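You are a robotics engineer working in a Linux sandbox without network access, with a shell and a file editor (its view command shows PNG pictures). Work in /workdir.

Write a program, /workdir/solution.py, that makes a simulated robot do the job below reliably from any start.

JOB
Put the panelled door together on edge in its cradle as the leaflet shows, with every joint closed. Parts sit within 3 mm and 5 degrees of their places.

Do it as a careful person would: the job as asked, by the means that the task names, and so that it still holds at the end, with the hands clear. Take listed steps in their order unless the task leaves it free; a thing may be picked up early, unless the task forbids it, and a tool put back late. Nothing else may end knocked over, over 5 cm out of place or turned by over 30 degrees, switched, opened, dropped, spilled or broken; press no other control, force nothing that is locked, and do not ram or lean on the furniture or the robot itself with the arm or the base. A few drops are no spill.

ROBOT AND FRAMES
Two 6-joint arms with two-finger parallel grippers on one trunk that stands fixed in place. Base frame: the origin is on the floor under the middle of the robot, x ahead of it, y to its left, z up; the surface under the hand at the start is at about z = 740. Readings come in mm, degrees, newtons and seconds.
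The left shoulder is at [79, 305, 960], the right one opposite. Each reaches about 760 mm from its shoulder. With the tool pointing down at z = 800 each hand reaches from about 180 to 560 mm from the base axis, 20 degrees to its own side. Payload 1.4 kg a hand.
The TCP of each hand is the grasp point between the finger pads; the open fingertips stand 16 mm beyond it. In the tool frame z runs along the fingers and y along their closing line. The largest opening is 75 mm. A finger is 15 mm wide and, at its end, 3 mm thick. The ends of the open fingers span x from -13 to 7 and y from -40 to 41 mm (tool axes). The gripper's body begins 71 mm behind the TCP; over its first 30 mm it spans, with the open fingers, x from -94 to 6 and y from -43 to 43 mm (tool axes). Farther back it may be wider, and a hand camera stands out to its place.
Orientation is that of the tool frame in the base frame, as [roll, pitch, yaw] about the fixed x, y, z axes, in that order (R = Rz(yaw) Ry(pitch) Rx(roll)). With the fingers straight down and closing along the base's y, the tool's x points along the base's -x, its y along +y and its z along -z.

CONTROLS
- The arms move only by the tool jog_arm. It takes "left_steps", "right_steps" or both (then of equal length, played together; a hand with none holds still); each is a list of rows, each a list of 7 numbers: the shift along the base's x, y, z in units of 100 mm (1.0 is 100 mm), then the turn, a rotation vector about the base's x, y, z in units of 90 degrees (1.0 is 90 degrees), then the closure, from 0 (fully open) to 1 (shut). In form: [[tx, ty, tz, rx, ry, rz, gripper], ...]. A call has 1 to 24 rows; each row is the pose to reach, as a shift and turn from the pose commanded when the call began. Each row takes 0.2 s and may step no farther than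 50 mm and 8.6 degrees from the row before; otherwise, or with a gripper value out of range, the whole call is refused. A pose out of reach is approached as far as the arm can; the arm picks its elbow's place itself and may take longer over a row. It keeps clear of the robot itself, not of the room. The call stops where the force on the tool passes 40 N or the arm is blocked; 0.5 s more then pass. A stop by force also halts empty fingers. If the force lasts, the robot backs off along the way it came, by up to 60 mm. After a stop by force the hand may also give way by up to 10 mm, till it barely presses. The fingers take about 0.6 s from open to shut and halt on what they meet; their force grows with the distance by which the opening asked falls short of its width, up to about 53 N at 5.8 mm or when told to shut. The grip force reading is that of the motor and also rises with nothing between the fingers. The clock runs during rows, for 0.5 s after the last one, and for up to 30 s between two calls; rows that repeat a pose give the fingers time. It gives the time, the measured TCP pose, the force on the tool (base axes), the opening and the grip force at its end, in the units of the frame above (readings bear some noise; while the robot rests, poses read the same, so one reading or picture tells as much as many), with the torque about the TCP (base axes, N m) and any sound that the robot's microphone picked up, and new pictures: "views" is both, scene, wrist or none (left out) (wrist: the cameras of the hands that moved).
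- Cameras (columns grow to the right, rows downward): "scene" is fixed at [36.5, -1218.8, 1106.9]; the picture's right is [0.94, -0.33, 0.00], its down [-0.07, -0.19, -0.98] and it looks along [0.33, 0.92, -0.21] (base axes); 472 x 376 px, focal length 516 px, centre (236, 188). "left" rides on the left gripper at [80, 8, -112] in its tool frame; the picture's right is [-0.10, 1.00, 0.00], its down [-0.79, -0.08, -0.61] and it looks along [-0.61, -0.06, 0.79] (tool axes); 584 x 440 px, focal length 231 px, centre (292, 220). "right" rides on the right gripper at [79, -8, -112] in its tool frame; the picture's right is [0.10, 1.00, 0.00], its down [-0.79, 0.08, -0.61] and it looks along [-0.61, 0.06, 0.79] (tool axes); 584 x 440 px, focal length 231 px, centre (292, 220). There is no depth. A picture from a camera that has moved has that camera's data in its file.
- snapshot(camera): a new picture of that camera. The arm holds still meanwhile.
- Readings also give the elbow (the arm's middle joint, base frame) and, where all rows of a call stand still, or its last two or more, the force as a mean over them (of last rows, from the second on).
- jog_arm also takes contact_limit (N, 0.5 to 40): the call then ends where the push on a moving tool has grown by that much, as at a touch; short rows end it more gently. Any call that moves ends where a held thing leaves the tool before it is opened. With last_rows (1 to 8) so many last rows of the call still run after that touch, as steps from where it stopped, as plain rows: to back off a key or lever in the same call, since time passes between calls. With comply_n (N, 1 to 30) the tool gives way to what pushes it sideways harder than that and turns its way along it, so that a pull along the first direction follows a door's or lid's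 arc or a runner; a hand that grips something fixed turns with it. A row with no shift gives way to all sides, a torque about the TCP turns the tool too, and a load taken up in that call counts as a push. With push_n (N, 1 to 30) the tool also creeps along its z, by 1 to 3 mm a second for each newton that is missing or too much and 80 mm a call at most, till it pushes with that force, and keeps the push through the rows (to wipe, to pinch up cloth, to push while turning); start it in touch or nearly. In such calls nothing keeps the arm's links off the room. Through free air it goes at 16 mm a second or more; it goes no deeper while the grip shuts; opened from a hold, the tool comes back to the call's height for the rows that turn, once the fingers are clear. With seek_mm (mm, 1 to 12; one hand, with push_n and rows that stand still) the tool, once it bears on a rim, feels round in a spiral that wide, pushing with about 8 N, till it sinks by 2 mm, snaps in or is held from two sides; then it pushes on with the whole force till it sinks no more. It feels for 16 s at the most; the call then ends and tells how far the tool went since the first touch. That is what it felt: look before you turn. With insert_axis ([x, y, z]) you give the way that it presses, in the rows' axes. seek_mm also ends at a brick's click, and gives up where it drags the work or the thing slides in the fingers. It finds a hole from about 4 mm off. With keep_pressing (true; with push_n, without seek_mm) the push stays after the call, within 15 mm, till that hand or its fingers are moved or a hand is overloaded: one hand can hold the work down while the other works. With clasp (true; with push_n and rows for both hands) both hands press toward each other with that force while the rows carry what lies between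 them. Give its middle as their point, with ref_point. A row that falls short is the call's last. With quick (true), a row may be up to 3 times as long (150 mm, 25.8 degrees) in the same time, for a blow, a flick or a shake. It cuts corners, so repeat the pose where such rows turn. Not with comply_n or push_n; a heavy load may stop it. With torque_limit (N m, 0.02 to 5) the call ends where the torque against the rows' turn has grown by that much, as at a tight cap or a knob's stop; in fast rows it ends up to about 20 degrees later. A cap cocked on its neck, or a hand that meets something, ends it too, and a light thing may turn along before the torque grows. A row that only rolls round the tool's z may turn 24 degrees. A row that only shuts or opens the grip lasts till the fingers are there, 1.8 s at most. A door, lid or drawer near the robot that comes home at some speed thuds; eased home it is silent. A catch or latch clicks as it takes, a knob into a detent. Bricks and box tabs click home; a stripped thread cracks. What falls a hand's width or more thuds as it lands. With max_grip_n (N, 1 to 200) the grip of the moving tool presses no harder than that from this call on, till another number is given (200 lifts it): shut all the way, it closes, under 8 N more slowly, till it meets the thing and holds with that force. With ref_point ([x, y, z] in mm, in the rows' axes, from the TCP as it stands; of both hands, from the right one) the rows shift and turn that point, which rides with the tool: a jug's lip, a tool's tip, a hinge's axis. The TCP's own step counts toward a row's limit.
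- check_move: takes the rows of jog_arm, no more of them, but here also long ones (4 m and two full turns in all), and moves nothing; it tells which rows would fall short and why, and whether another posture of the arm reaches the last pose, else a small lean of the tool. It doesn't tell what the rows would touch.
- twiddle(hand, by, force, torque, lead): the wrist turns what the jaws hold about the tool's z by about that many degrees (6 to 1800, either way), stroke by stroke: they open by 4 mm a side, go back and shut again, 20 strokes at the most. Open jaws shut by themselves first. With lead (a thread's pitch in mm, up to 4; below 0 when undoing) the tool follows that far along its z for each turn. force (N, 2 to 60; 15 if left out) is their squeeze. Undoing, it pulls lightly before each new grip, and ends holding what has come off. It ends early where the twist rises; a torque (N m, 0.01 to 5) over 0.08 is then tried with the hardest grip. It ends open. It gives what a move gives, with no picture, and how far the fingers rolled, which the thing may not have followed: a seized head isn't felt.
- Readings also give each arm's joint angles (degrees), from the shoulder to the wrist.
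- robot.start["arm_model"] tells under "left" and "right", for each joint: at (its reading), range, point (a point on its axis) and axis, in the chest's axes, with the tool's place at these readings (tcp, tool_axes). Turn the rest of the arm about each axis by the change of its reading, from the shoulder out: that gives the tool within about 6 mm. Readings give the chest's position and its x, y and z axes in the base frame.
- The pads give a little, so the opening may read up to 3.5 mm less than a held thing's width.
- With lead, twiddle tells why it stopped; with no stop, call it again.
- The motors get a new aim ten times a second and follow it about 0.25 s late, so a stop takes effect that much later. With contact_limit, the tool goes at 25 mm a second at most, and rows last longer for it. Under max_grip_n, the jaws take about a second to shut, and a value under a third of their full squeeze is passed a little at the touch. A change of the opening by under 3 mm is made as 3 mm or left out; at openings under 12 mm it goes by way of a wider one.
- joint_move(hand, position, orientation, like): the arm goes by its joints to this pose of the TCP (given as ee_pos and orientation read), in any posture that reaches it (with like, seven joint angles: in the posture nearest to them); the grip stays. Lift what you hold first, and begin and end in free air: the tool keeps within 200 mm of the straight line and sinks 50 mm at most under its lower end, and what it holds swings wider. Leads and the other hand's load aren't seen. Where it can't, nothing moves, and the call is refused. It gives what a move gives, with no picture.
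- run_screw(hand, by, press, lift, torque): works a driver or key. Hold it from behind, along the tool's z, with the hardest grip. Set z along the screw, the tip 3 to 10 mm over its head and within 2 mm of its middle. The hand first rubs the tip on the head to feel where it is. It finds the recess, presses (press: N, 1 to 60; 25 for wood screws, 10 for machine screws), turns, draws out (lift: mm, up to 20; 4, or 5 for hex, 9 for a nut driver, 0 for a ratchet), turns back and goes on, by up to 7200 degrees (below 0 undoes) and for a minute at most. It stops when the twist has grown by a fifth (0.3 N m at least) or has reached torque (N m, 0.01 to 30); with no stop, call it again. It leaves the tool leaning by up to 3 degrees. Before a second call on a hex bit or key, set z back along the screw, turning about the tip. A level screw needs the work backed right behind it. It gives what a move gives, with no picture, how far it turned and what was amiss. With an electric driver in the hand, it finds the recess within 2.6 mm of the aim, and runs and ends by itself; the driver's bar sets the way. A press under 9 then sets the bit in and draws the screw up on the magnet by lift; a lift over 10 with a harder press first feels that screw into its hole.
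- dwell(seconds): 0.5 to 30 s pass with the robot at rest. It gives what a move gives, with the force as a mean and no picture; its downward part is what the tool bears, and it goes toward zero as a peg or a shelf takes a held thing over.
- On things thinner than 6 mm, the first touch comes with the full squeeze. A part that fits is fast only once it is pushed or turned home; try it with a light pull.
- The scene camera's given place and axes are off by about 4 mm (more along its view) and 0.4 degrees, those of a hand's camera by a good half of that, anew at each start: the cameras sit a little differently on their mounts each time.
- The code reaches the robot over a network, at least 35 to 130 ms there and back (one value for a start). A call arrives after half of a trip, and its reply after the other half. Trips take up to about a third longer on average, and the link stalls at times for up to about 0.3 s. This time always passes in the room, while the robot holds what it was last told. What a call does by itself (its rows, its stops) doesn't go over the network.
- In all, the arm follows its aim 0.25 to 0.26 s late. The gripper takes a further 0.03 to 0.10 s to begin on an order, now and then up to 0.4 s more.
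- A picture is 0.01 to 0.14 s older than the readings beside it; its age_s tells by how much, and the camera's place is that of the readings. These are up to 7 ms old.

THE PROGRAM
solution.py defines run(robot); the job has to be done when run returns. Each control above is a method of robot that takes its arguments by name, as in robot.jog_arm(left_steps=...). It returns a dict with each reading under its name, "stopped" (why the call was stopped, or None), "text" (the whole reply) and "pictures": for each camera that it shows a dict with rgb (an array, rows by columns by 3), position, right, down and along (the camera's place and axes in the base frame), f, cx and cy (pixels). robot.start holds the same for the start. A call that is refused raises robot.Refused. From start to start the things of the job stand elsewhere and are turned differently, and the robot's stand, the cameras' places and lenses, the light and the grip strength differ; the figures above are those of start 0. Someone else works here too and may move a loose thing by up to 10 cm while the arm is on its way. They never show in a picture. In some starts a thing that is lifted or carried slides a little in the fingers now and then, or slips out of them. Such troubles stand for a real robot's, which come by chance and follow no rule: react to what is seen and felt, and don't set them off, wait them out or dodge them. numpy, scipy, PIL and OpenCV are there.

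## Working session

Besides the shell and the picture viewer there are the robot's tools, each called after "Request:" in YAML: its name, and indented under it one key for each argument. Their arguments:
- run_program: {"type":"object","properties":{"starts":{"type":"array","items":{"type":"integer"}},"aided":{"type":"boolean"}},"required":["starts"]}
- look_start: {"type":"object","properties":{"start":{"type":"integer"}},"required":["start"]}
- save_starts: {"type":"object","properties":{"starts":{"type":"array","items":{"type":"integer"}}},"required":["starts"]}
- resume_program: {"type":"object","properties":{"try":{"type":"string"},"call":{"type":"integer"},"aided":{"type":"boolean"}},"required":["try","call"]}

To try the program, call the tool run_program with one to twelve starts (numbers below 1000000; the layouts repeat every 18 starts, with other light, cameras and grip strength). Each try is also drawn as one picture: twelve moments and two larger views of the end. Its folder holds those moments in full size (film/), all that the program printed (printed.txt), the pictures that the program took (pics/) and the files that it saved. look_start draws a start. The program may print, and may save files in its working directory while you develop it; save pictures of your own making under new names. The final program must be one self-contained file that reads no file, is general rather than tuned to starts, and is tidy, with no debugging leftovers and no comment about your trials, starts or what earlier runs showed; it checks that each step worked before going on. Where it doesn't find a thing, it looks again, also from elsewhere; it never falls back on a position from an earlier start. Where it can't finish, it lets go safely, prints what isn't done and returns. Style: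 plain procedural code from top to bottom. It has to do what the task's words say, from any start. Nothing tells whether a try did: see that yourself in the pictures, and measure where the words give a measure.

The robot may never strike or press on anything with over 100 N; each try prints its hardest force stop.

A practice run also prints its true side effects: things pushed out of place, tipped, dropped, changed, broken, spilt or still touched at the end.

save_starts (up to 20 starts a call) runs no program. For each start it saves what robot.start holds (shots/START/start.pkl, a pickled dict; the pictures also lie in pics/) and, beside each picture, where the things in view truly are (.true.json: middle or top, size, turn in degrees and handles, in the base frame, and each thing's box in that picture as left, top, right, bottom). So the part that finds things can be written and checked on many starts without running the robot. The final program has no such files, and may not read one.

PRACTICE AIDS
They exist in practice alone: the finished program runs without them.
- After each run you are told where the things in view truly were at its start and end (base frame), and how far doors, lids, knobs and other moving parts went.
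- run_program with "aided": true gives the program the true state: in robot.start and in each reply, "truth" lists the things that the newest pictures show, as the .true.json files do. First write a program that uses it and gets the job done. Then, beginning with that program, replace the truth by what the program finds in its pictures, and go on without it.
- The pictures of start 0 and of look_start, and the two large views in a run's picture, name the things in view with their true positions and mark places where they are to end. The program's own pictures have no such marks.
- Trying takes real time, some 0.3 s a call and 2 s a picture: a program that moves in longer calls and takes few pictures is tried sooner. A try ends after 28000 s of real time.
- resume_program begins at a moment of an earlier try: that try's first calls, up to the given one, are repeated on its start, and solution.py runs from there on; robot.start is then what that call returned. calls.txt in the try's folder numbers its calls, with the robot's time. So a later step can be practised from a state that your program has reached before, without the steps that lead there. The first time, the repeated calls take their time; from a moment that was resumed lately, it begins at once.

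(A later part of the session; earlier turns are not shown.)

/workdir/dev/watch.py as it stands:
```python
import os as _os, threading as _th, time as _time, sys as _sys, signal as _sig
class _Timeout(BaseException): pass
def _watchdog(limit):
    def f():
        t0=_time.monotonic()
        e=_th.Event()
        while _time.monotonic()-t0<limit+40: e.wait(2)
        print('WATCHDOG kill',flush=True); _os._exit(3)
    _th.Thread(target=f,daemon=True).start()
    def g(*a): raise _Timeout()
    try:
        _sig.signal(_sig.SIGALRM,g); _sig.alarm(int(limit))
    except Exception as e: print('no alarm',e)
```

```bash
cd /workdir; sed -n 1,400p src/g_work.py
```

```text
# ---------------------------------------------------------------- taking parts

def reach_for(S, name, hand, G, opening):
    """Brings open fingers to the pose G on a part. Tells whether the part was still in its place."""
    planned = where(S, name)
    set_fingers(S, hand, opening)
    travel(S, hand, solve(S, hand, backed(planned @ G, 45)))
    for distance in (22, 0):
        view = look(S, hand)
        if name in STICKS + STILES and not S.things[name].hand and name not in S.missing:
            along = EY if name in STILES else EZ
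            refit(S, view, name, pose(None, np.outer((-18, -9, 9, 18), along)), np.r_[0.1 + 3 * along, 0.1, 0.1, 0.1])
        if name in S.in_holder and name in view["lost"]:
            S.missing = S.missing | S.in_holder | {"holder"}
        if name in S.missing or np.linalg.norm((where(S, name) - planned)[:3, 3]) > 14:
            return False
        settle(S, hand, backed(where(S, name) @ G, distance), 1.5)
    return True


def close_on(S, name, hand, G):
    """Shuts a hand on a part. Tells whether the part now lies between its pads; if not, the hand has withdrawn."""
    width, opening = width_in(KINDS[name], G), S.arms[hand].width
    set_fingers(S, hand, 0)
    if name in RAILS and abs(S.arms[hand].width - GRIP_WIDTH["muntin"] + 0.6) < 1.2 and not S.things[name].hand and "muntin" not in S.done:
        swap(S, name, "muntin")
        S.unsure = S.unsure | {name}
    if name in S.unsure or not width - (7.5 if name in PANELS else 5.5) < S.arms[hand].width < width + 2.5:
        set_fingers(S, hand, opening)
        glide(S, hand, backed(hand_pose(S, hand), 45))
        return False
    T = hand_pose(S, hand)
    off = inv(T) @ where(S, name) @ G
    off = twist(np.r_[off[:3, 3], turn_of(off)] * (1, 0, 1, 0, 1, 0))
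    define(S, name, T @ off @ inv(G), (2.5, 0.4, 2.5, 1, 1.5, 0.7), hand_state(S, hand)[1], hand, T)
    S.arms[hand].holds, S.in_holder = name, S.in_holder - {name}
    return True


def take(S, name, hand, G):
    """Grasps a part. Tells whether that has worked."""
    S.failures.append((name, hand, where(S, name) @ G))
    if reach_for(S, name, hand, G, opening_for(S, name, G)) and close_on(S, name, hand, G):
        S.failures.pop()
    return S.arms[hand].holds == name


def turn_round(S, name):
    """Turns a part that can't be taken as it lies, by pinching it askew. A panel turns its holder along."""
    things = S.in_holder | {"holder"} if name in S.in_holder else {name}
    so_far, opening = S.holder_turn * (name in PANELS), GRIP_WIDTH[KINDS[name]] + 30
    before, options = where(S, min(things, key=len)), []
    G, dislike = all_grasps(KINDS[name])
    for angle in np.array([-24, -16, -8, 8, 16, 24]) - so_far:
        trial, cost = fork(S), abs(angle + so_far) / 8
        for thing in things:
            define(trial, thing, turned(where(S, thing), angle * EZ, where(S, name)[:3, 3]), 0.1)
        if name not in PANELS and gap(part_balls(name, where(trial, name)), pose(None, 5 * EZ), obstacles(S, skip=name)) < 3:
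            continue
        for part in sorted(things - {"holder"}):
            plan = plan_part(trial, part)
            cost += plan.cost if plan else np.inf if part == name else 30
            define(trial, part, seat(S, part), 0.1)
        poses = where(S, name) @ G
        poses[:, :3, :3] = rot(angle * EZ) @ poses[:, :3, :3]
        for hand in HANDS if np.isfinite(cost) and 4 < abs(angle) < 30 else ():
            take_cost, has_room = takings(S, name, hand, poses, opening)
            take_cost += np.linalg.norm((poses - where(S, name))[:, :2, 3], axis=1) / 20
            options += [(cost + take_cost[k], hand, poses[k], angle) for k, in cheapest(take_cost + dislike, has_room, 1)]
    if not options:
        raise Trouble(f"no hand can bring the {name} to its place")
    _, hand, T, angle = min(options, key=lambda option: option[0])
    park(S, OTHER[hand])
    if reach_for(S, name, hand, inv(where(S, name)) @ T, opening):
        for less in (8, 14, 20, 26, 32, 38, 75, 12):
            set_fingers(S, hand, opening - less)
        for thing in things:
            define(S, thing, turned(where(S, thing), angle * EZ, T[:3, 3]), (5, 5, 0.2, 0.2, 0.2, 4))
        S.missing, S.holder_turn = S.missing | things, S.holder_turn + angle * (name in PANELS)
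        glide(S, hand, backed(hand_pose(S, hand), 45))
        find_missing(S)
        if name in PANELS:
            S.holder_turn += turn_of(where(S, "holder") @ inv(before))[2] - angle


def free_panel(S, name, hand):
    """Draws a panel out of its slot, or leaves it there again if the holder comes along. Tells whether it is out."""
    low, holder = hand_pose(S, hand), where(S, "holder")
    leant = turned(low, -1.5 * np.sign(SLOTS[name][0, 3]) * holder[:3, 1], apply(where(S, name), foot_of(name)))
    move(S, hand, postures(S, hand, [shifted(leant, up * EZ) for up in (0, 0, 8, 16, 26, 36)]))
    settle(S, hand, shifted(leant, 34 * EZ), 4)
    loosen(S, "holder", (2, 2, 0, 0, 0, 1.5))
    with suppress(NoWay):
        view = go_look(S, [OTHER[hand]], corners(S, "holder"), 180, 480)
        refit(S, view, "holder", pose(None, np.outer((12, 22, 32), EZ)), (3, 3, 3, 2, 3, 2))
    park(S, OTHER[hand])
    if where(S, "holder")[2, 3] < TABLE + 8:
        return True
    define(S, "holder", holder, (5, 5, 0.2, 0.2, 0.2, 4))
    slide(S, name, low @ inv(grip_of(S, name)), -3 * EZ, 8)
    slotted = hand_pose(S, hand)[2, 3] < low[2, 3] + 8
    if slotted:
        let_go(S, name)
        S.in_holder = S.in_holder | {name}
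    else:
        settle(S, hand, shifted(low, 45 * EZ), 4)
    S.missing = S.missing | S.in_holder | {"holder"}
    return not slotted


# ---------------------------------------------------------------- taking parts that have fallen

SCOOP_OPENING = 55


def laid(name, T):
    """The pose in which a part comes to lie on the bare table."""
    half = MODELS[KINDS[name]]["high"].max(0)
    k = np.argmax(np.abs(T[2, :3]) * (half < 20))
    R = Rot.align_vectors([EZ], [T[:3, k] * np.sign(T[2, k])])[0].as_matrix()
    return pose(R @ T[:3, :3], (*T[:2, 3], TABLE + half[k]))


def touches(S, point):
    """Poses of a hand in which the lowest corner of its shut fingertips is at a point."""
    angles = np.random.default_rng(len(S.failures)).uniform((-180, 115, -180), (180, 180, 180), (1500, 3))
    R = Rot.from_euler("ZYZ", angles, degrees=True).as_matrix()
    tips = FINGERTIPS - np.clip(4 * R[:, 2], -1, 1) * (6, 2, 0)
    return pose(R, point - (R @ tips[..., None])[..., 0])


def scoop_paths(length, slope):
    """Turns that raise a panel from this slope, and tool poses that do it, in a level frame at its far edge."""
    level = [tool((14 - length, 0, 3), 0, 90, roll) @ pose(rot(skew * EY)) for roll in (90, -90) for skew in range(-30, 31, 15)]
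    x, _, z = rot(slope * EY) @ (-length, 0, 0)
    low, turns, paths = max(z - 10, 5.5), [], []
    for end in np.maximum((30, 40, 50, 60), slope + 10):
        for T in pose(rot(end * EY)) @ np.array(level):
            lower_tip = apply(T, FINGERTIPS - np.sign(T[2, 1]) * SCOOP_OPENING / 2 * EY)
            spots = np.array([(x - 15, 0, low + 37), (x - 12, 0, low), (x + 12, 0, low), lower_tip, lower_tip + 40 * EZ])
            turns.append(pose(rot((end - slope) * EY)))
            paths.append(shifted(T, spots - lower_tip))
    return np.array(turns), np.array(paths)


def scoops(S, name):
    """Ways to take a panel that lies about flat: one hand presses on its far tongue, the other gets under the near one."""
    T, boxes, found = where(S, name), obstacles(S, skip=name), []
    wide, shut, normal = hand_balls(SCOOP_OPENING), hand_balls(0), T[:3, 0] * np.sign(T[2, 0])
    for edge in (50 * EY, -50 * EY, 75 * EZ, -75 * EZ) if name in PANELS else ():
        length, way = 2 * np.abs(edge).sum(), T[:3, :3] @ np.sign(edge)
        along, slope = np.cross(normal, way), -np.degrees(np.arcsin(way[2]))
        if abs(along[2]) > 0.2 or not -3 < slope < 50:
            continue
        F = pose(rot(-slope * along) @ np.array([way, along, normal]).T, apply(T, edge) - 3 * normal)
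        turns, paths = (F @ poses for poses in scoop_paths(length, slope))
        raised, presses = turns @ inv(F) @ T, touches(S, apply(T, edge) + 3 * normal - 6 * way)
        presses = presses[presses[:, :3, 2] @ way < -0.2]
        presses = np.stack([presses, backed(presses, 45)], 1)
        for hand, helper in OTHER.items():
            skew, steepness = np.abs(paths[:, 0, :3, 2] @ along), -paths[:, 0, 2, 2]
            cost = awkward(S, hand, paths) + shunned(S, name, hand, paths[:, 3]) + 3 * skew + 3 * steepness
            help_cost = awkward(S, helper, presses) + shunned(S, name, helper, presses[:, 0]) + 3 * presses[:, 0, 2, 2]
            for k, in cheapest(cost, lambda k: np.all(clearance(S, hand, solve(S, hand, paths[k]), wide, boxes) > (10, 0, 0, 5, 5)), 3):
                Q = solve(S, hand, paths[k, 1:4])
                scooper, panel = as_boxes(arm_bodies(S, hand, Q[0]) + arm_bodies(S, hand, Q[2])), as_boxes([(MODELS["panel"], raised[k])])

                def has_room(j):
                    R = solve(S, helper, presses[j])
                    return (gap(shut[shut[:, 2] < 0], presses[j, 0], panel) > 3 and clearance(S, helper, R, shut, boxes).min() > 1
                            and clearance(S, helper, R, shut, scooper).min() > 20
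                            and clearance(S, hand, Q, wide, as_boxes(arm_bodies(S, helper, R[0]))).min() > 20)

                found += [(cost[k] + help_cost[j], hand, *(inv(T) @ P for P in (paths[k], presses[j, 0], F, raised[k])))
                          for j, in cheapest(help_cost, has_room, 1)]
    return found


def scoop(S, name):
    """Takes a panel that lies about flat. Tells whether there was a way to try."""
    options = scoops(S, name)
    if not options:
        return False
    _, hand, path, touch, edge, raised = min(options, key=lambda option: option[0])
    helper, T = OTHER[hand], where(S, name)
    S.failures += [(name, hand, T @ path[3]), (name, helper, T @ touch)]
    park(S, helper)
    set_fingers(S, hand, SCOOP_OPENING)
    travel(S, hand, solve(S, hand, T @ path[0]))
    look(S, hand)
    if name in S.missing or not reach_for(S, name, helper, backed(touch, 5), 0):
        return True
    T = where(S, name)
    path, touch, pivot, raised = (T @ P for P in (path, touch, edge @ pose(None, -18 * EX), raised))
    bear(S, helper, [touch] * 4, -10 * EZ, apply(touch, FINGERTIPS))
    tipped = turned(T, 7 * pivot[:3, 1] * (corners(S, name)[:, 2].max() < TABLE + 20), pivot[:3, 3])
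    define(S, name, tipped, (2, 2, 0.3, 0.3, 3, 1), thing_state(S, name)[1], frame=pivot)
    look(S, hand)
    if np.ptp(corners(S, name)[:, 2]) > 15:
        settle(S, hand, path[1], 1.5)
        glide(S, hand, path[2], 4)
        glide(S, hand, path[3], 5)
        settle(S, hand, path[3], 4)
        define(S, name, raised, 1.0)
        close_on(S, name, hand, inv(raised) @ path[3])
    bear(S, helper, [hand_pose(S, helper)], 2 * EZ, apply(touch, FINGERTIPS))
    glide(S, helper, backed(hand_pose(S, helper), 50))
    set_fingers(S, helper, 45)
    if S.arms[hand].holds:
        glide(S, hand, shifted(hand_pose(S, hand), 40 * EZ))
        loosen(S, name, (3, 0.1, 4, 0.3, 4, 0.3), hand_pose(S, hand))
        look(S, helper)
    else:
        lose(S, name)
    park(S, helper)
    return True


def can_take(S, name):
    G, _ = pick_grasps(S, name)
    for hand in HANDS:
        cost, has_room = takings(S, name, hand, where(S, name) @ G, opening_for(S, name, G) + 8)
        if cheapest(np.where(cost < 3, cost, np.inf), has_room, 1):
            return True
    return bool(scoops(S, name))


def drag_ways(S, name, tips):
    """Hands, tool poses and shifts, shortest first, that drag a part over the table to where it can be taken."""
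    T, boxes, starts = where(S, name), obstacles(S, skip=name), touches(S, tips)
    for way in [length * rot(angle * EZ) @ EX for length in (45, 80, 120, 170, 230) for angle in range(0, 360, 20)]:
        path, trial = np.linspace(0, way, 9), fork(S)
        room = gap(part_balls(name, T), pose(None, path + 4 * EZ), boxes)
        define(trial, name, laid(name, shifted(T, way)), 0.1)
        if (room.min() < min(room[0] - 1, 2) or gap(part_balls(name, where(trial, name)), pose(None, 8 * EZ), boxes) < 6
                or (T[:3, 3] + way)[0] < min(S.front + 40, T[0, 3]) or not can_take(trial, name)):
            continue
        poses = shifted(starts[:, None], np.vstack([path[::2] + 10 * EZ, 45 * EZ, way + 45 * EZ]))
        cost = np.array([awkward(S, hand, poses) + shunned(S, name, hand, starts) + 4 * starts[:, 2, 2] for hand in HANDS])
        for h, k in cheapest(cost, lambda h, k: clearance(S, HANDS[h], solve(S, HANDS[h], poses[k]), hand_balls(0), boxes).min() > 6, 1):
            yield HANDS[h], starts[k], way


def drag(S, name):
    """Drags a fallen part to a better place, with the shut fingertips pressed on its top. Tells whether there is one."""
    T = where(S, name)
    tips = T[:3, 3] + EZ * min(MODELS[KINDS[name]]["high"][-1 if name in PANELS else 0] / (np.abs(T[2, :3]) + 1e-6))
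    for hand, start, way in drag_ways(S, name, tips):
        S.failures.append((name, hand, start))
        park(S, OTHER[hand])
        set_fingers(S, hand, 0)
        travel(S, hand, solve(S, hand, shifted(start, 45 * EZ)))
        look(S, hand)
        start = shifted(start, (where(S, name) - T)[:3, 3])
        settle(S, hand, shifted(start, 12 * EZ), 2)
        path = np.linspace(0, way, int(np.linalg.norm(way) / 20) + 2)
        for k, shift in enumerate(path):
            force = -5 * EZ + 3 * way / np.linalg.norm(way) * (k > 0)
            bear(S, hand, line(hand_pose(S, hand), shifted(start, shift), 8), force, apply(hand_pose(S, hand), FINGERTIPS))
        define(S, name, shifted(T, way), 1.0)
        lose(S, name)
        bear(S, hand, [hand_pose(S, hand)], 2 * EZ, tips + way)
        glide(S, hand, shifted(hand_pose(S, hand), 70 * EZ))
        set_fingers(S, hand, 75)
        return True
    return False


def fetch(S, name):
    """Picks a part up, unless a hand has it already. Gives the plan for it."""
    for _ in range(10):
        if not any(arm.holds for arm in S.arms.values()):
            sort_sticks(S)
        plan, in_holder = plan_part(S, name), name in S.in_holder
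        if S.things[name].hand:
            if plan is None:
                raise Trouble(f"no hand can bring the {name} to its place")
            return plan
        if plan is None:
            if name not in S.fallen or not (scoop(S, name) or drag(S, name)):
                turn_round(S, name)
            continue
        park(S, OTHER[plan.hand])
        if in_holder:
            loosen(S, "holder", (1.5, 1.5, 0, 0, 0, 0.7))
        if not take(S, name, plan.hand, plan.grasp):
            continue
        if not in_holder:
            glide(S, plan.hand, shifted(hand_pose(S, plan.hand), 34 * EZ))
        if not in_holder or free_panel(S, name, plan.hand):
            look(S, plan.hand)
            return plan
    raise Trouble(f"I can't get hold of the {name}")


def hand_over(S, name, plan):
    giver, taker = plan.hand, plan.then.hand
    S.failures.append((name, giver, plan.place @ grip_of(S, name)))
    travel(S, giver, solve(S, giver, plan.place @ grip_of(S, name)))
    S.failures.pop()
    if name in PANELS:
        loosen(S, name, (2, 0.1, 2, 0.3, 2, 0.3), hand_pose(S, giver))
        with suppress(NoWay):
            go_look(S, [taker], corners(S, name), 190, 330, np.outer(BOTH, where(S, name)[:3, 0]))
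    if not take(S, name, taker, plan.then.grasp):
        raise Trouble(f"the {taker} hand didn't get the {name}")
    S.arms[giver].holds = None
    set_fingers(S, giver, S.arms[giver].width + 18)
    glide(S, giver, backed(hand_pose(S, giver), 55))
    look(S, giver)
    park(S, giver)


# ---------------------------------------------------------------- mating parts

UNDER = {"first panel": ("first rail", "muntin"), "second panel": ("muntin", "second rail"), "top stile": RAILS}
PLAY_OF_FRAME = 12.0
TILT = 2.5


def offset(S, name, point):
    """How far a point of a part is from its place, in the door's axes."""
    return where(S, "cradle")[:3, :3].T @ (apply(where(S, name), point) - apply(seat(S, name), point))


def raised(S, name, up, aside=(0, 0)):
    return shifted(seat(S, name), where(S, "cradle")[:3, :3] @ (*aside, up))


def leaning(goal, pivot, shift, lean):
    """A part's pose, turned about its pivot and shifted from its goal, both in the goal's axes."""
    return goal @ pose(rot(lean), np.add(pivot, shift)) @ pose(None, -np.asarray(pivot, float))


def place(S, name, T, within=1.0, point=(0, 0, 0)):
    """Brings a held part through free air to a pose."""
    grip = grip_of(S, name)
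    settle(S, S.things[name].hand, T @ grip, within, apply(inv(grip), point))


def press(S, name, poses, force, point):
    """Leads a held part through poses while it pushes with a force at one of its points."""
    bear(S, S.things[name].hand, np.array(poses) @ grip_of(S, name), force, apply(where(S, name), point))


def slide(S, name, T, force=(0, 0, 0), steps=4, point=(0, 0, 0)):
    press(S, name, [between(where(S, name), T, min(k / steps, 1)) for k in range(1, steps + 3)], force, point)


def creep(S, name, goal, push, point, floor=-np.inf):
    """Leads a part over its mates in short steps, pushing down at a point, and onward as hard as it takes.

    It ends where the point is level with its goal or is held back, or where the part has sunk to the floor."""
    way = (apply(goal, point) - apply(where(S, name), point)) * (1, 1, 0)
    way, onward = way / np.linalg.norm(way), 0.6 * (np.linalg.norm(way) > 6)
    for k in range(16):
        now = apply(where(S, name), point)
        miss = (apply(goal, point) - now) * (1, 1, 0)
        if ends(S, name)[:, 2].max() < floor or onward > push + 3 or (k and miss @ way < 1.5):
            return
        target = now + miss / max(np.linalg.norm(miss) / 4, 1) - 1.5 * EZ
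        press(S, name, [shifted(goal, target - apply(goal, point))] * 2, onward * way - push * EZ, point)
        onward += (target - apply(where(S, name), point)) @ way / (way @ springs(S, S.things[name].hand, now)[1] @ way)


def bring(S, name, plan):
    """Carries a part to over its seat, and sets the other hand to watch. Gives the hands whose cameras see it."""
    hand, kind = plan.hand, KINDS[name]
    grip, half = grip_of(S, name), MODELS[kind]["high"][0, 1]
    above = leaning(seat(S, name), foot_of(name), (0, 0, DEPTH[kind] + 26), (0, -LEAN.get(kind, 0), 0))
    travel(S, hand, solve(S, hand, above @ grip))
    loosen(S, name, (2, 0.1, 2, 0.3, 2, 0.3), hand_pose(S, hand))
    look(S, hand)
    points = apply(raised(S, name, DEPTH[kind]), foot_of(name) + np.array(
        [(x, y, z) for x in (-11, 11) for y in (-half, 0, half) for z in (-8, 2, 25)]))
    across = np.cross(EZ, points.mean(0) - camera_state(S, {"hand": hand})[0][:3, 3])
    faces = 0.9 * np.outer(BOTH, across / np.linalg.norm(across)) + 0.44 * EZ
    lowest = raised(S, name, plan.height) @ grip
    later = [body for T in (lowest, withdrawn(kind, lowest)) for body in arm_bodies(S, hand, solve(S, hand, T))]
    try:
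        go_look(S, [OTHER[hand]], points, 130 + half / 3, 330, faces, later)
    except NoWay:
        return [hand]
    return [hand, OTHER[hand]]


def sway(S, amount):
    """Takes the parts that are in the door to be at their seats, but leaning by about so many degrees."""
    carrier, pitch = "cradle", 0.05
    for name in [name for name in SEATS if name in S.done]:
        T = seat(S, name)
        define(S, name, T, (0.3, 0.4, 0.25, pitch, 0.15 + amount, 0.1), thing_state(S, carrier)[1], frame=T @ pose(None, foot_of(name)))
        carrier, pitch = name if name in STILES else carrier, 0.1 + amount / 2


def watch(S, eyes, amount=0.6):
    sway(S, amount)
    for hand in eyes:
```

```bash
cd /workdir; sed -n 400,700p src/g_work.py
```

```text
    for hand in eyes:
        look(S, hand)


def cradle_stile(S, name, eyes):
    """Leads the stile into the cradle, which has no chamfer: one edge first, against an end and a side, then upright."""
    corner = np.array([-10, 140, -18])

    def at(roll, pitch, x, y, z):
        return leaning(seat(S, name), corner, (x - 0.5, 0.5 - y, z), (-pitch, -roll, 0))

    for up in (29, 25):
        place(S, name, at(16, 3, 4.5, 8, up), 1.5, corner)
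        watch(S, eyes)
    slide(S, name, at(16, 3, 4, 8, 15), -EZ, 3, corner * EZ)
    for y in (8, -7):
        creep(S, name, at(16, 3, 3.5, y, 15), 1.5, corner * EZ)
    down = (0, 0, 0.5, 0.5, -1), (0, 0, -6), 6
    for T, force, steps in (((16, -0.5, 2, -2, 15.5), (0, 5, -2), 4), ((16, 0, -2, -1, 15.5), (-2, 3, -2), 3),
                            ((0, 0, -1, -1, 11), (-2, 2, -2), 8), down):
        slide(S, name, at(*T), force, steps, corner * EZ)
    watch(S, eyes)
    if np.diff(ends(S, name)[:, 2])[0] > 10:
        for T, force, steps in (((0, 3, 0.5, -1, 7), (0, 7, -1), 4), ((0, 2, 0.5, -1, 5), (0, 4, -5), 3), down):
            slide(S, name, at(*T), force, steps, corner * EZ)
        watch(S, eyes)
    return ends(S, name)[:, 2].max() < DEPTH[name] - 5


def wiggle(S, name, T, push, sway=2.5):
    """Pushes a part down toward a pose while the push circles, so that it slips off edges."""
    angles = np.arange(12) * np.pi / 3
    forces = np.c_[sway * np.cos(angles), sway * np.sin(angles), np.full(12, -push)]
    press(S, name, [T] * 14, [*forces, -push * EZ, -push * EZ], foot_of(name))


def ends(S, name):
    """How far the two ends of a part's lower edge are from their places."""
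    half = min(MODELS[KINDS[name]]["high"][0, 1], 122) * (name not in STICKS)
    return np.array([offset(S, name, foot_of(name) + s * half * EY) for s in BOTH])


def mouths(S, name):
    """How far the two ends of a part's lower edge are from the openings under them, which sway with the frame."""
    return ends(S, name) - (np.array([offset(S, stick, 75 * EZ) * (1, 1, 0) for stick in UNDER[name]]) if name in UNDER else 0)


def poke(S, name, bias, swing):
    """Lifts a part and sets it down on its mates. Each joint takes a run-up, so that it lags alike each time."""
    hand, grip, depth = S.things[name].hand, grip_of(S, name), DEPTH[KINDS[name]]
    top = depth + (28 if name in PANELS else 11)
    rise = np.linspace(0, top - ends(S, name)[:, 2].min(), 4)[1:]
    heights = [top, top, *np.arange(top, depth + 4, -4), *(depth + np.array([3, 1, -1, -3, -4, -4, -4]))]
    poses = [shifted(where(S, name), up * EZ) for up in rise]
    poses += [leaning(seat(S, name), foot_of(name), bias[:3] + up * EZ, bias[3:]) for up in heights]
    Q = postures(S, hand, [T @ grip for T in poses])
    Q[3:5] += swing
    send(S, hand, lead(S, hand, Q))


def rub(S, name, point, far, home, sideways, push):
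    """Leads a part that bears on its mates out to a pose and home again, pushing down at a point and aside on the way out."""
    out, back = np.r_[np.linspace(0, 1, 9)[1:], 1, 1], np.r_[np.linspace(1, 0, 6)[1:], 0, 0]
    poses = [between(where(S, name), far, s) for s in out] + [between(home, far, s) for s in back]
    aside = np.r_[out, np.maximum(2 * back - 1, 0)][:, None] * (seat(S, name)[:3, :3] @ sideways)
    press(S, name, poses, aside - push * EZ, point)


def coax_stick(S, name, attempt):
    """Rubs a tenon toward its mortise. Beside it, the tenon rides in the groove, which ends at a rail's mortise."""
    off = seat(S, name)[:3, :3].T @ (apply(where(S, name), foot_of(name)) - apply(seat(S, name), foot_of(name)))
    if attempt > 1 or abs(off[0]) > 3 or abs(off[1]) > 7:
        return False
    way = (-off * (1, 1, 0)) / np.linalg.norm(off[:2])
    if abs(off[0]) < 1.2:
        way = EY * (1 if name in RAILS and off[1] < 1.5 else -np.sign(off[1]) * (-1) ** (attempt * (abs(off[1]) < 1)))
    far, home = (leaning(seat(S, name), foot_of(name), shift + (off[2] - 1) * EZ, (0, 0, 0)) for shift in (1.5 * way, 0))
    rub(S, name, foot_of(name), far, home, (3.5 + 1.5 * attempt) * way, 3)
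    wiggle(S, name, raised(S, name, DEPTH["rail"] - 4), 7)
    return True


def coax_panel(S, name, attempt):
    """Sweeps a panel to and fro till first its lower corner, then the other one drops into its groove.

    The frame sways along, and slips under the panel at the ends of its play."""
    off, side, foot = mouths(S, name), leading_side(S, name), foot_of(name)
    miss, _, height = off[::side][0]
    if (abs(miss) > 4.5 and height > DEPTH["panel"] - 2) or np.abs(off[:, :2]).max() > 9 or height > DEPTH["panel"] + 10:
        return False
    for out in -np.sign(miss) * np.array([0, 1, -1, 1, 0]):
        goal = leaning(seat(S, name), foot, out * (PLAY_OF_FRAME + 4.5 + 1.5 * attempt) * EX, (-side * TILT, 2.5 * out, 1.5 * side * out))
        creep(S, name, goal, 2, foot, (DEPTH["panel"] - 5) * abs(out))
    return True


def coax_stile(S, name, attempt):
    """Sweeps the top stile across the frame till the tenons ride in its groove, and along till they find their mortises."""
    off, foot = mouths(S, name), foot_of(name)
    if np.abs(off[:, :2]).max() > 3.5 and off[:, 2].min() > DEPTH[name] - 1.5:
        return False
    for x, y in -np.sign(off.mean(0)[:2]) * np.array([(0, 0), (1, 0), (-1, 0), (0, 1), (0, -1), (0, 0)]):
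        goal = leaning(seat(S, name), foot, (x * (PLAY_OF_FRAME + 2.5 + attempt), y * (9 + attempt), 0), (0, 2.5 * x, 0))
        high_end = np.clip(-12 * np.diff(ends(S, name)[:, 2]), -80, 80) * EY
        creep(S, name, goal, 5, foot + high_end, (DEPTH[name] - 4) * abs(x + y))
    return True


def leading_side(S, name):
    """The end of a part that is nearer to the hand."""
    return 1 if backed(grip_of(S, name), 20)[1, 3] > 0 else -1


def entered(S, name):
    off = mouths(S, name)
    return off[:, 2].max() < DEPTH[KINDS[name]] - 3 and np.abs(off[:, :2]).max() < (5 if name in STICKS else 7)


def enter(S, name, eyes):
    """Sets a part onto its mates, and corrects the aim by where it lands. Tells whether it has gone in."""
    hand, depth, foot = S.things[name].hand, DEPTH[KINDS[name]], foot_of(name)
    coax = coax_stick if name in STICKS else coax_panel if name in PANELS else coax_stile
    swing = np.where(jacobian(hand, S.arms[hand].q, apply(where(S, name), foot))[2] > -0.01, 0.7, -0.7)
    aim = np.array([0, 0.6 * (name in RAILS), 0, -TILT * leading_side(S, name) * (name in PANELS), 0, 0])
    bias, lags = aim, []
    for k in range(7):
        poke(S, name, bias, swing)
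        watch(S, eyes, 0.2)
        landing = inv(seat(S, name)) @ where(S, name)
        lags.append(np.r_[mouths(S, name).mean(0) @ SEATS[name][:3, :3] * (1, 1, 0), turn_of(landing)] - bias)
        bias = aim - np.clip(np.median(lags[1:][-3:] or lags, 0), -8, 8)
        for attempt in range(5):
            if entered(S, name):
                return True
            if attempt == 4 or ends(S, name)[:, 2].max() < depth - 6 or not coax(S, name, attempt):
                break
            watch(S, eyes)
    return False


def let_go(S, name):
    """Eases the push on a part, opens the fingers and draws the hand away."""
    hand, kind = S.things[name].hand, KINDS[name]
    arm = S.arms[hand]
    send(S, hand, [arm.q + arm.sag] * 2)
    T, rows = thing_state(S, name)
    define(S, name, T, 0.3, rows)
    arm.holds = None
    set_fingers(S, hand, max(arm.width, GRIP_WIDTH[kind]) + 14)
    send(S, hand, lead(S, hand, postures(S, hand, line(hand_pose(S, hand), withdrawn(kind, hand_pose(S, hand)), 6))))


def lower(S, name, plan, eyes):
    """Leads a part that has entered down to where the hand lets it go. Tells whether it has got there."""
    if name in PANELS:
        for up in np.linspace(DEPTH["panel"], plan.height, 5)[1:]:
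            slide(S, name, raised(S, name, up), (0, 0, -0.5), 6)
            watch(S, eyes)
        return np.all(np.abs(ends(S, name)) < (6, 6, 76))
    slide(S, name, raised(S, name, -1), (0, 0, -4), 4)
    for push in (12, 18, 24):
        wiggle(S, name, raised(S, name, -1), push)
        slide(S, name, raised(S, name, 0), (0, 0, -2), 1)
        watch(S, eyes)
        if np.all(np.abs(ends(S, name)) < (7, 5, 1.5 + (push > 20))):
            return True
    return False


def draw_out(S, name, eyes):
    """Lifts a part straight out of its seat."""
    for pull in (0, 3, 6):
        off, top = ends(S, name), DEPTH[KINDS[name]] + 10
        if off[:, 2].min() < top - 7:
            slide(S, name, raised(S, name, top, off.mean(0)[:2]), pull * EZ, int((top - off[:, 2].min()) / 8) + 2)
            watch(S, eyes[:pull])


def put_in(S, name, plan):
    T, rows = thing_state(S, name)
    define(S, name, T @ plan.flip, 0, rows, plan.hand)
    S.failures.append((name, plan.hand, seat(S, name) @ grip_of(S, name)))
    eyes = bring(S, name, plan)
    mate = cradle_stile if name == "bottom stile" else enter
    for _ in range(3):
        if mate(S, name, eyes) and lower(S, name, plan, eyes):
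            break
        draw_out(S, name, eyes)
    else:
        raise Trouble(f"the {name} doesn't go in")
    S.failures.pop()
    let_go(S, name)
    S.done.append(name)
    sway(S, 0)


def face_colours(S, view, name):
    """The colours that a view shows of the nearer face of a part in the door."""
    C, (depth, half, _) = camera_state(S, view)[0], MODELS[KINDS[name]]["high"][0]
    T = inv(C) @ seat(S, name)
    face = np.meshgrid(depth * np.sign(inv(T)[0, 3]), np.linspace(-0.7, 0.7, 7) * half, np.arange(-63, 64, 7))
    X = apply(T, np.stack(face, -1).reshape(-1, 3))
    colours, seen = sample(view, view["rgb"], X)
    return colours[seen & (cast(scene_from(S, view, C), X / X[:, 2:])[0] > X[:, 2] - 6)] + 1


def fills_bay(S, view, name):
    """Whether a panel's bay shows dark walnut beside the muntin's light wood."""
    walnut, ash = face_colours(S, view, name), face_colours(S, view, "muntin")
    if min(len(walnut), len(ash)) < 20:
        return False
    red, green, _ = (walnut / np.median(ash, 0)).T
    return np.mean((green < 0.75) & (red > 1.08 * green)) > 0.8


def check_door(S):
    """Looks at the door, and takes the parts that aren't in their seats off the list of what is done."""
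    doubts = set(S.done)
    for _ in range(4):
        sway(S, 0.1)
        newest = S.done[-1]
        loosen(S, newest, 1.5 * np.eye(6)[2])
        view = go_look(S, HANDS, np.vstack([corners(S, name) for name in S.done]), 190, 340, np.array([(-0.8, 0, 0.6), (0.8, 0, 0.6)]))
        for name in [name for name in S.done if name not in PANELS and (name == newest or name in view["lost"])]:
            refit(S, view, name, pose(None, np.arange(0, 25, 6)[:, None] * EZ), (1, 1, 2, 1.5, 1.5, 0.5))
        doubts = {name for name in doubts if not (fills_bay(S, view, name) if name in PANELS else
                                                  name in view["seen"] and ends(S, name)[:, 2].max() < 2)}
        if not doubts:
            return
    for name in doubts:
        S.done.remove(name)
        if name in view["lost"] or name in PANELS:
            lose(S, name)


# ---------------------------------------------------------------- the job

def back_off(S):
    """After some trouble: eases both arms, frees them from the work and takes the empty hands aside."""
    for hand, arm in sorted(S.arms.items(), key=lambda item: item[1].holds is not None):
        with suppress(Trouble):
            send(S, hand, [arm.q + arm.sag] * 2)
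        with suppress(Trouble):
            if arm.holds is None:
                set_fingers(S, hand, min(max(arm.width + 14, 45), 75))
            elif np.linalg.norm(offset(S, arm.holds, foot_of(arm.holds))[:2]) < 30:
                draw_out(S, arm.holds, [hand])
        with suppress(Trouble):
            move(S, hand, np.array(way_out(S, hand, arm.q)))
        with suppress(Trouble):
            look(S, hand)
            if arm.holds is None:
                park(S, hand)


def lay_down(S, hand):
    """Lays what a hand holds on a free spot of the table."""
    name, rng = S.arms[hand].holds, np.random.default_rng(0)
    balls, boxes = carried_balls(S, hand), obstacles(S, hand)
    R = Rot.from_euler("ZYZ", rng.uniform((-180, 90, -180), (180, 180, 180), (3000, 3)), degrees=True).as_matrix()
    T = pose(R, rng.uniform((250, -550, 0), (650, 550, 0), (len(R), 3)))
    T[:, 2, 3] = TABLE + 3 - (apply(T, balls[:, :3])[..., 2] - balls[:, 3]).min(1)
    T = T[np.argsort((T @ inv(grip_of(S, name)))[:, 2, 3])]
    for low in T[leeway(solve(S, hand, T)) > 8]:
        Q = solve(S, hand, shifted(low, np.array([[0], [30], [60]]) * EZ))
        if leeway(Q).min() > 5 and np.all(clearance(S, hand, Q, balls, boxes) > (1, 25, 35)):
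            travel(S, hand, Q[-1])
            glide(S, hand, low)
            let_go(S, name)
            return


def run(robot):
    S = new_state(robot)
    setbacks = 0
    while setbacks < 8 and len(S.done) < len(SEATS):
        count = len(S.done)
        try:
            name = next(name for name in (*(arm.holds for arm in S.arms.values()), *SEATS) if name and name not in S.done)
            plan = fetch(S, name)
            while plan.then:
                hand_over(S, name, plan)
                plan = plan.then
            put_in(S, name, plan)
            check_door(S)
            park_both(S)
        except (Trouble, robot.Refused) as trouble:
            print(f"Trying again: {trouble}.")
            back_off(S)
        setbacks += max(count + 1 - len(S.done), 0)
    for hand, arm in S.arms.items():
        with suppress(Trouble):
            if arm.holds:
                lay_down(S, hand)
            park(S, hand)
    left = [name for name in SEATS if name not in S.done]
    print("Not in place: " + ", ".join(left) + "." if left else "The door is together.")
```

```bash
cd /workdir; cat dev/build.py; python3 dev/build.py ex11; (timeout 550 python3 dev/mock2.py 3 2>&1 | tail -5) & (timeout 550 python3 dev/mock2.py 8 2>&1 | tail -5); wait
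```

```text
import sys,glob,base64,zlib
# build.py EXPERIMENT [RUN CALL]
src=''.join(open(f).read() for f in sorted(glob.glob('/workdir/src/*.py')))
if sys.argv[1]=='final': open('/workdir/solution.py','w').write(src);sys.exit()
st='_STATE=None\n'
if len(sys.argv)>2:
    b=open(f'/workdir/runs/{sys.argv[2]}/state_{sys.argv[3]}.pkl','rb').read()
    st=f'import base64,zlib\n_STATE=({sys.argv[3]},zlib.decompress(base64.b64decode("{base64.b64encode(zlib.compress(b)).decode()}")))\n'
open('/workdir/solution.py','w').write(src+'\n'+open('/workdir/dev/watch.py').read()+open('/workdir/dev/hook.py').read()+open('/workdir/dev/drop.py').read()+st+open(f'/workdir/dev/{sys.argv[1]}.py').read())
The door is together.
The door is together.
```

```bash
cd /workdir; cat dev/t66.py; cat dev/t65.py; cat dev/ex20.py; cat dev/drop.py; cat dev/hook.py; cat dev/watch.py
```

```text
exec(open('/workdir/dev/base.py').read())
S=SimpleNamespace(**pickle.load(open(f'/workdir/runs/{sys.argv[1]}/state_{sys.argv[2]}.pkl','rb')));name=sys.argv[3]
T, boxes, found = where(S, name), obstacles(S, skip=name), []
wide, shut, normal = hand_balls(SCOOP_OPENING), hand_balls(0), T[:3, 0] * np.sign(T[2, 0])
for edge in (50 * EY, -50 * EY, 75 * EZ, -75 * EZ):
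    length, way = 2 * np.abs(edge).sum(), T[:3, :3] @ np.sign(edge)
    along, slope = np.cross(normal, way), -np.degrees(np.arcsin(way[2]))
    F = pose(rot(-slope * along) @ np.array([way, along, normal]).T, apply(T, edge) - 3 * normal)
    turns, paths = (F @ poses for poses in scoop_paths(length, slope))
    raised, presses = turns @ inv(F) @ T, touches(S, apply(T, edge) + 3 * normal - 6 * way)
    presses = presses[presses[:, :3, 2] @ way < -0.2]
    presses = np.stack([presses, backed(presses, 45)], 1)
    for hand, helper in OTHER.items():
        cost = awkward(S, hand, paths);hc=awkward(S, helper, presses)
        C=np.array([clearance(S, hand, solve(S, hand, paths[k]), wide, boxes) for k in np.flatnonzero(np.isfinite(cost))]).reshape(-1,5)
        H=np.array([clearance(S, helper, solve(S, helper, presses[k]), shut, boxes).min() for k in np.flatnonzero(np.isfinite(hc))])
        print(way.round(1),length,hand,'reach',len(C),'clear',np.all(C>(10,0,0,5,5),1).sum(),C[(C-(10,0,0,5,5)).min(1).argmax()].round(0) if len(C) else '','| helper reach',len(H),'clear',(H>1).sum())
exec(open('/workdir/dev/base.py').read())
S=SimpleNamespace(**pickle.load(open(f'/workdir/runs/{sys.argv[1]}/state_{sys.argv[2]}.pkl','rb')));name=sys.argv[3]
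print({n:where(S,n)[:3,3].round(0) for n in S.things},S.front,S.left_end,len(S.failures))
print(corners(S,name)[:4].round(0),corners(S,'leaflet')[::2].round(0))
t=time.time();print(len(scoops(S,name)),time.time()-t)
T=where(S,name);boxes=obstacles(S,skip=name)
for way in [length * rot(angle * EZ) @ EX for length in (45, 80, 120, 170, 230) for angle in range(0, 360, 20)]:
    path, trial = np.linspace(0, way, 9), fork(S)
    room = gap(part_balls(name, T), pose(None, path + 4 * EZ), boxes)
    define(trial, name, laid(name, shifted(T, way)), 0.1)
    if room.min() < min(room[0] - 1, 2): continue
    print(way[:2].round(0),'gap %.0f'%gap(part_balls(name, where(trial, name)), pose(None, 8 * EZ), boxes),can_take(trial,name),end='; ')
_G.drops={n:2 for n in PANELS}

# forced drops
_G.drops={};_G.armed=None;_G.open=None
_SpyGet=_Spy.__getattr__
def _get(s,n):
    f=_SpyGet(s,n)
    def g(**k):
        if n=='jog_arm' and _G.open:
            for h in HANDS:
                for r in k.get(h+'_steps',[])[-4:]: r[6]=_G.open
        r=f(**k)
        for t in r.get('truth') or []: _G.truth[(t['name'],round(t['centre'][0]/30),round(t['centre'][1]/30))]=(_G.calls,t)
        return r
    return g
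_Spy.__getattr__=_get;_G.truth={};_G.rng=None
_move1=move
def move(S,hand,Q):
    arm=S.arms[hand]
    if _G.rng is None: _G.rng=np.random.default_rng(int(np.asarray(S.robot.start['pictures']['left']['rgb']).sum()))
    if arm.holds and _G.armed==arm.holds and _G.drops.get(arm.holds,0)>0 and len(Q)>7:
        _G.drops[arm.holds]-=1;_G.armed=None
        k=min(_G.rng.integers(6,14),len(Q));_G.open=max(1-(arm.width+14)/75,0.001)
        send(S,hand,lead(S,hand,np.array(Q[:k])));_G.open=None
        P('MARK DROP',arm.holds,where(S,arm.holds)[:3,3].round(0))
        set_fingers(S,hand,0)
    _move1(S,hand,Q)
def _arm(S,r,n): _G.armed=n
_wrap('fetch',_arm)
def _truth(S,n):
    p=where(S,n)[:3,3];c=[(np.linalg.norm(p-t['centre']),t) for k,t in _G.truth.values() if k>_G.calls-4 and KINDS[n].split()[-1] in t['name']]
    if not c: return ''
    d,t=min(c,key=lambda a:a[0]);return 'truth off %.1f tilt %s'%(d,t.get('tilt'))
_wrap('best_pose',lambda S,r,v,n,*a:P('best',n,len(v),r[0][:3,3].round(0),r[0][2,:3].round(2),'q%.2f'%r[1]))
_wrap('track_down',lambda S,r,n:P('MARK tracked',n,n not in S.missing,where(S,n)[:3,3].round(0),where(S,n)[2,:3].round(2),_truth(S,n)))
_wrap('drag',lambda S,r,n:P('MARK dragged',n,r,where(S,n)[:3,3].round(0)))
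_wrap('inspect',lambda S,r,n:P('inspected',n,'%.2f'%r,where(S,n)[2,:3].round(2)))
_wrap('scoop',lambda S,r,n:P('MARK scooped',n,r,S.things[n].hand,where(S,n)[:3,3].round(0)))
_wrap('bear',lambda S,r,h,ps,F,p:S.arms[h].holds or P('bear',h,np.round(F,1),force(S,h)))


import pickle as _pickle, copy as _copy, traceback as _tb
np.set_printoptions(precision=2,suppress=True,linewidth=200)
_LOG=[];_G=SimpleNamespace(out=None,calls=0,checks=0,t=0,cpu0=0,S=None)
def P(*a):
    if _G.out is None: _G.out=open('out.txt','w')
    _print(f'[{_G.calls}]',*a,file=_G.out,flush=True)
def _dump(S):
    d={k:v for k,v in vars(S).items() if k!='robot'}
    return _pickle.dumps(d)
class _Spy:
    def __init__(s,r): s.r=r;s.start=r.start;s.Refused=r.Refused
    def __getattr__(s,n):
        f=getattr(s.r,n)
        if n=='check_move':
            def c(**k):
                r=f(**k);_G.checks+=1
                if 'short' in r['text']: P('CHECK',r['text'][:150])
                return r
            return c
        def g(**k):
            st=_dump(_G.S) if _G.S is not None else None
            r=f(**k);_G.calls+=1;_G.t=r.get('t',_G.t)
            if st is not None and not r.get('pictures'): st=_pickle.dumps({a:b for a,b in _pickle.loads(st).items() if a!='P'})
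            if len(_LOG)>0: _pickle.dump(_LOG.pop(),_G.log)
            if n!='snapshot': _G.last=r
            _LOG.append(dict(n=_G.calls,name=n,args=k,reply=r,S=st))
            if r.get('stopped'): P('STOPPED',r['stopped'])
            return r
        return g
def _mark(S,tag):
    P('MARK',tag,f't={_G.t} cpu={_time.process_time()-_G.cpu0:.0f} real={_time.monotonic()-_G.t0:.0f} checks={_G.checks}')
    open(f'state_{_G.calls}.pkl','wb').write(_dump(S))
_run0=run;_new0=new_state
def new_state(robot):
    if _STATE is not None: _G.calls=_STATE[0];_G.S=SimpleNamespace(robot=robot,**_pickle.loads(_STATE[1]))
    else: _G.S=_new0(robot)
    return _G.S
def run(robot):
    _watchdog(2400);_G.log=open('log.pkl','wb');_G.cpu0=_time.process_time();_G.t0=_time.monotonic();_G.verbose=0
    try: _run0(_Spy(robot))
    except BaseException as e:
        P(_tb.format_exc());print('EXC',repr(e)[:200])
    _mark(_G.S,'end')
    _pickle.dump(_LOG.pop(),_G.log);_G.log.close()
    _sig.alarm(0)
_look0=look
def look(S,hand):
    v=_look0(S,hand)
    P('look',hand,' '.join(f"{n[:3]}{n[-3:]}:{a}/{b:.2f}" for n,(a,b) in v['seen'].items()),'LOST '+','.join(v['lost']) if v['lost'] else '')
    _LOG[-1]['after']=_dump(S)
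    return v
_refit0=refit
def refit(S,view,name,*a):
    T=where(S,name);b=view['seen'].get(name);_refit0(S,view,name,*a)
    if view['seen'].get(name) is not b: P('REFIT',name,'%.2f>%.2f'%(b[1] if b else 0,view['seen'][name][1]),(inv(T)@where(S,name))[:3,3].round(1),turn_of(inv(T)@where(S,name)).round(1))
_move0=move
def move(S,hand,Q):
    _move0(S,hand,Q);a=S.arms[hand]
    if getattr(_G,'verbose',1): P('move',hand,len(Q),'err',Q[-1]-a.q,'sag',a.sag)
def rel(S,name,point=(0,0,0)):
    T=inv(seat(S,name))@where(S,name)
    return "d=%.1f %.1f %.1f t=%.1f %.1f %.1f"%(*(apply(T,point)-point),*turn_of(T))
def force(S,h):
    r=_G.last
    return "F=%.0f %.0f %.0f w=%.1f"%(*(r.get(h+"_mean force") or r[h+"_force"]),r[h+"_width"])
def desc(o,goal=pose()):
    if not o: return '----NONE----'
    c=o.cost;hs=o.hand[0]
    while o.then: o=o.then;hs+=o.hand[0]
    g=inv(o.flip)@o.grasp;T=goal@g;z=T[:3,2]
    return f"{hs} c{c:.1f} p{g[1,3]:.0f},{g[2,3]:.0f} dir{np.degrees(np.arctan2(z[1],z[0])):.0f}/{np.degrees(np.arccos(-z[2])):.0f}{'u' if T[2,0]>.01 else ''} h{o.height:.0f}"
def _wrap(n,after):
    f=globals()[n]
    def g(S,*a,**k):
        r=f(S,*a,**k);after(S,r,*a,**k);return r
    globals()[n]=g
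def _held(S): return ' | '.join(rel(S,a.holds,foot_of(a.holds))+' '+force(S,h) for h,a in S.arms.items() if a.holds)
_wrap('place',lambda S,r,*a,**k:P('place',_held(S)))
_creep0=creep
def creep(S,name,goal,push,point,*a):
    _G.cr=[];_creep0(S,name,goal,push,point,*a);c=_G.cr;_G.cr=None
    if c: P('creep to %.0f,%.0f:'%tuple((inv(seat(S,name))@goal@np.r_[foot_of(name),1])[:2]),' '.join(c))
def _pr(S,r,n,ps,F,p,**k):
    if getattr(_G,'cr',None) is None: P('press',np.array(F,float).reshape(-1,3)[-1],_held(S))
    else: e=ends(S,n);_G.cr.append('[%.0f,%.0f>%.0f,%.0f|%.0f,%.0f]'%(*F[:2],*e.mean(0)[:2],*(e[:,2]-DEPTH[KINDS[n]])))
_wrap('press',_pr)
_wrap('rub',lambda S,r,n,p,far,home,F,push:P('rub',F,p[1]))
_wrap('poke',lambda S,r,n,b,*a:P('poke',b.round(1),_held(S)))
def _tips(S):
    if not any(a.holds in PANELS+('top stile',) for a in S.arms.values()): return ''
    n=next(a.holds for a in S.arms.values() if a.holds)
    return 'm '+' | '.join('%.1f,%.1f,%.1f'%tuple(m) for m in mouths(S,n)[::leading_side(S,n)])+' tips '+' '.join('%.1f,%.1f'%tuple(offset(S,n,(0,0,75))[:2]) for n in ('first rail','muntin','second rail'))
_wrap('watch',lambda S,r,*a,**k:P('   watch',_held(S),_tips(S)))
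_wrap('plan_part',lambda S,r,n,*a,**k:P('plan',n,desc(r,seat(S,n))))
_wrap('close_on',lambda S,r,n,h,*a,**k:P('hold',n,h,r,force(S,h)))
_wrap('turn_round',lambda S,r,n:P('MARK turn',n,S.holder_turn))
_wrap('free_panel',lambda S,r,n,h:P('MARK freed',r,where(S,'holder')[:3,3],(inv(where(S,'holder'))@where(S,n))[:3,3]))
_wrap('sort_sticks',lambda S,r,*a:_mark(S,'sorted'))
_wrap('fetch',lambda S,r,n:_mark(S,'fetched '+n))
_wrap('hand_over',lambda S,r,n,*a:_mark(S,'handed'))
_wrap('check_door',lambda S,r:_mark(S,'checked %d '%len(S.done)+' '.join('%.1f/%.1f'%tuple(ends(S,n)[:,2]) for n in S.done[-1:])))
_print=print
def print(*a,**k): _print(*a,**k);P('MARK PRINT',*a)
_back0=back_off
def back_off(S):
    P('TRACE',' < '.join(f'{f.name}:{f.lineno}' for f in _tb.extract_tb(_sys.exc_info()[2])[::-1] if f.name!='g'));_back0(S)

for _n in ('coax_panel','coax_stile'): _wrap(_n,lambda S,r,*a:r and P('coaxed'))
_wrap('enter',lambda S,r,n,*a:P('TRIAL',n,r))
import os as _os, threading as _th, time as _time, sys as _sys, signal as _sig
class _Timeout(BaseException): pass
def _watchdog(limit):
    def f():
        t0=_time.monotonic()
        e=_th.Event()
        while _time.monotonic()-t0<limit+40: e.wait(2)
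        print('WATCHDOG kill',flush=True); _os._exit(3)
    _th.Thread(target=f,daemon=True).start()
    def g(*a): raise _Timeout()
    try:
        _sig.signal(_sig.SIGALRM,g); _sig.alarm(int(limit))
    except Exception as e: print('no alarm',e)
```

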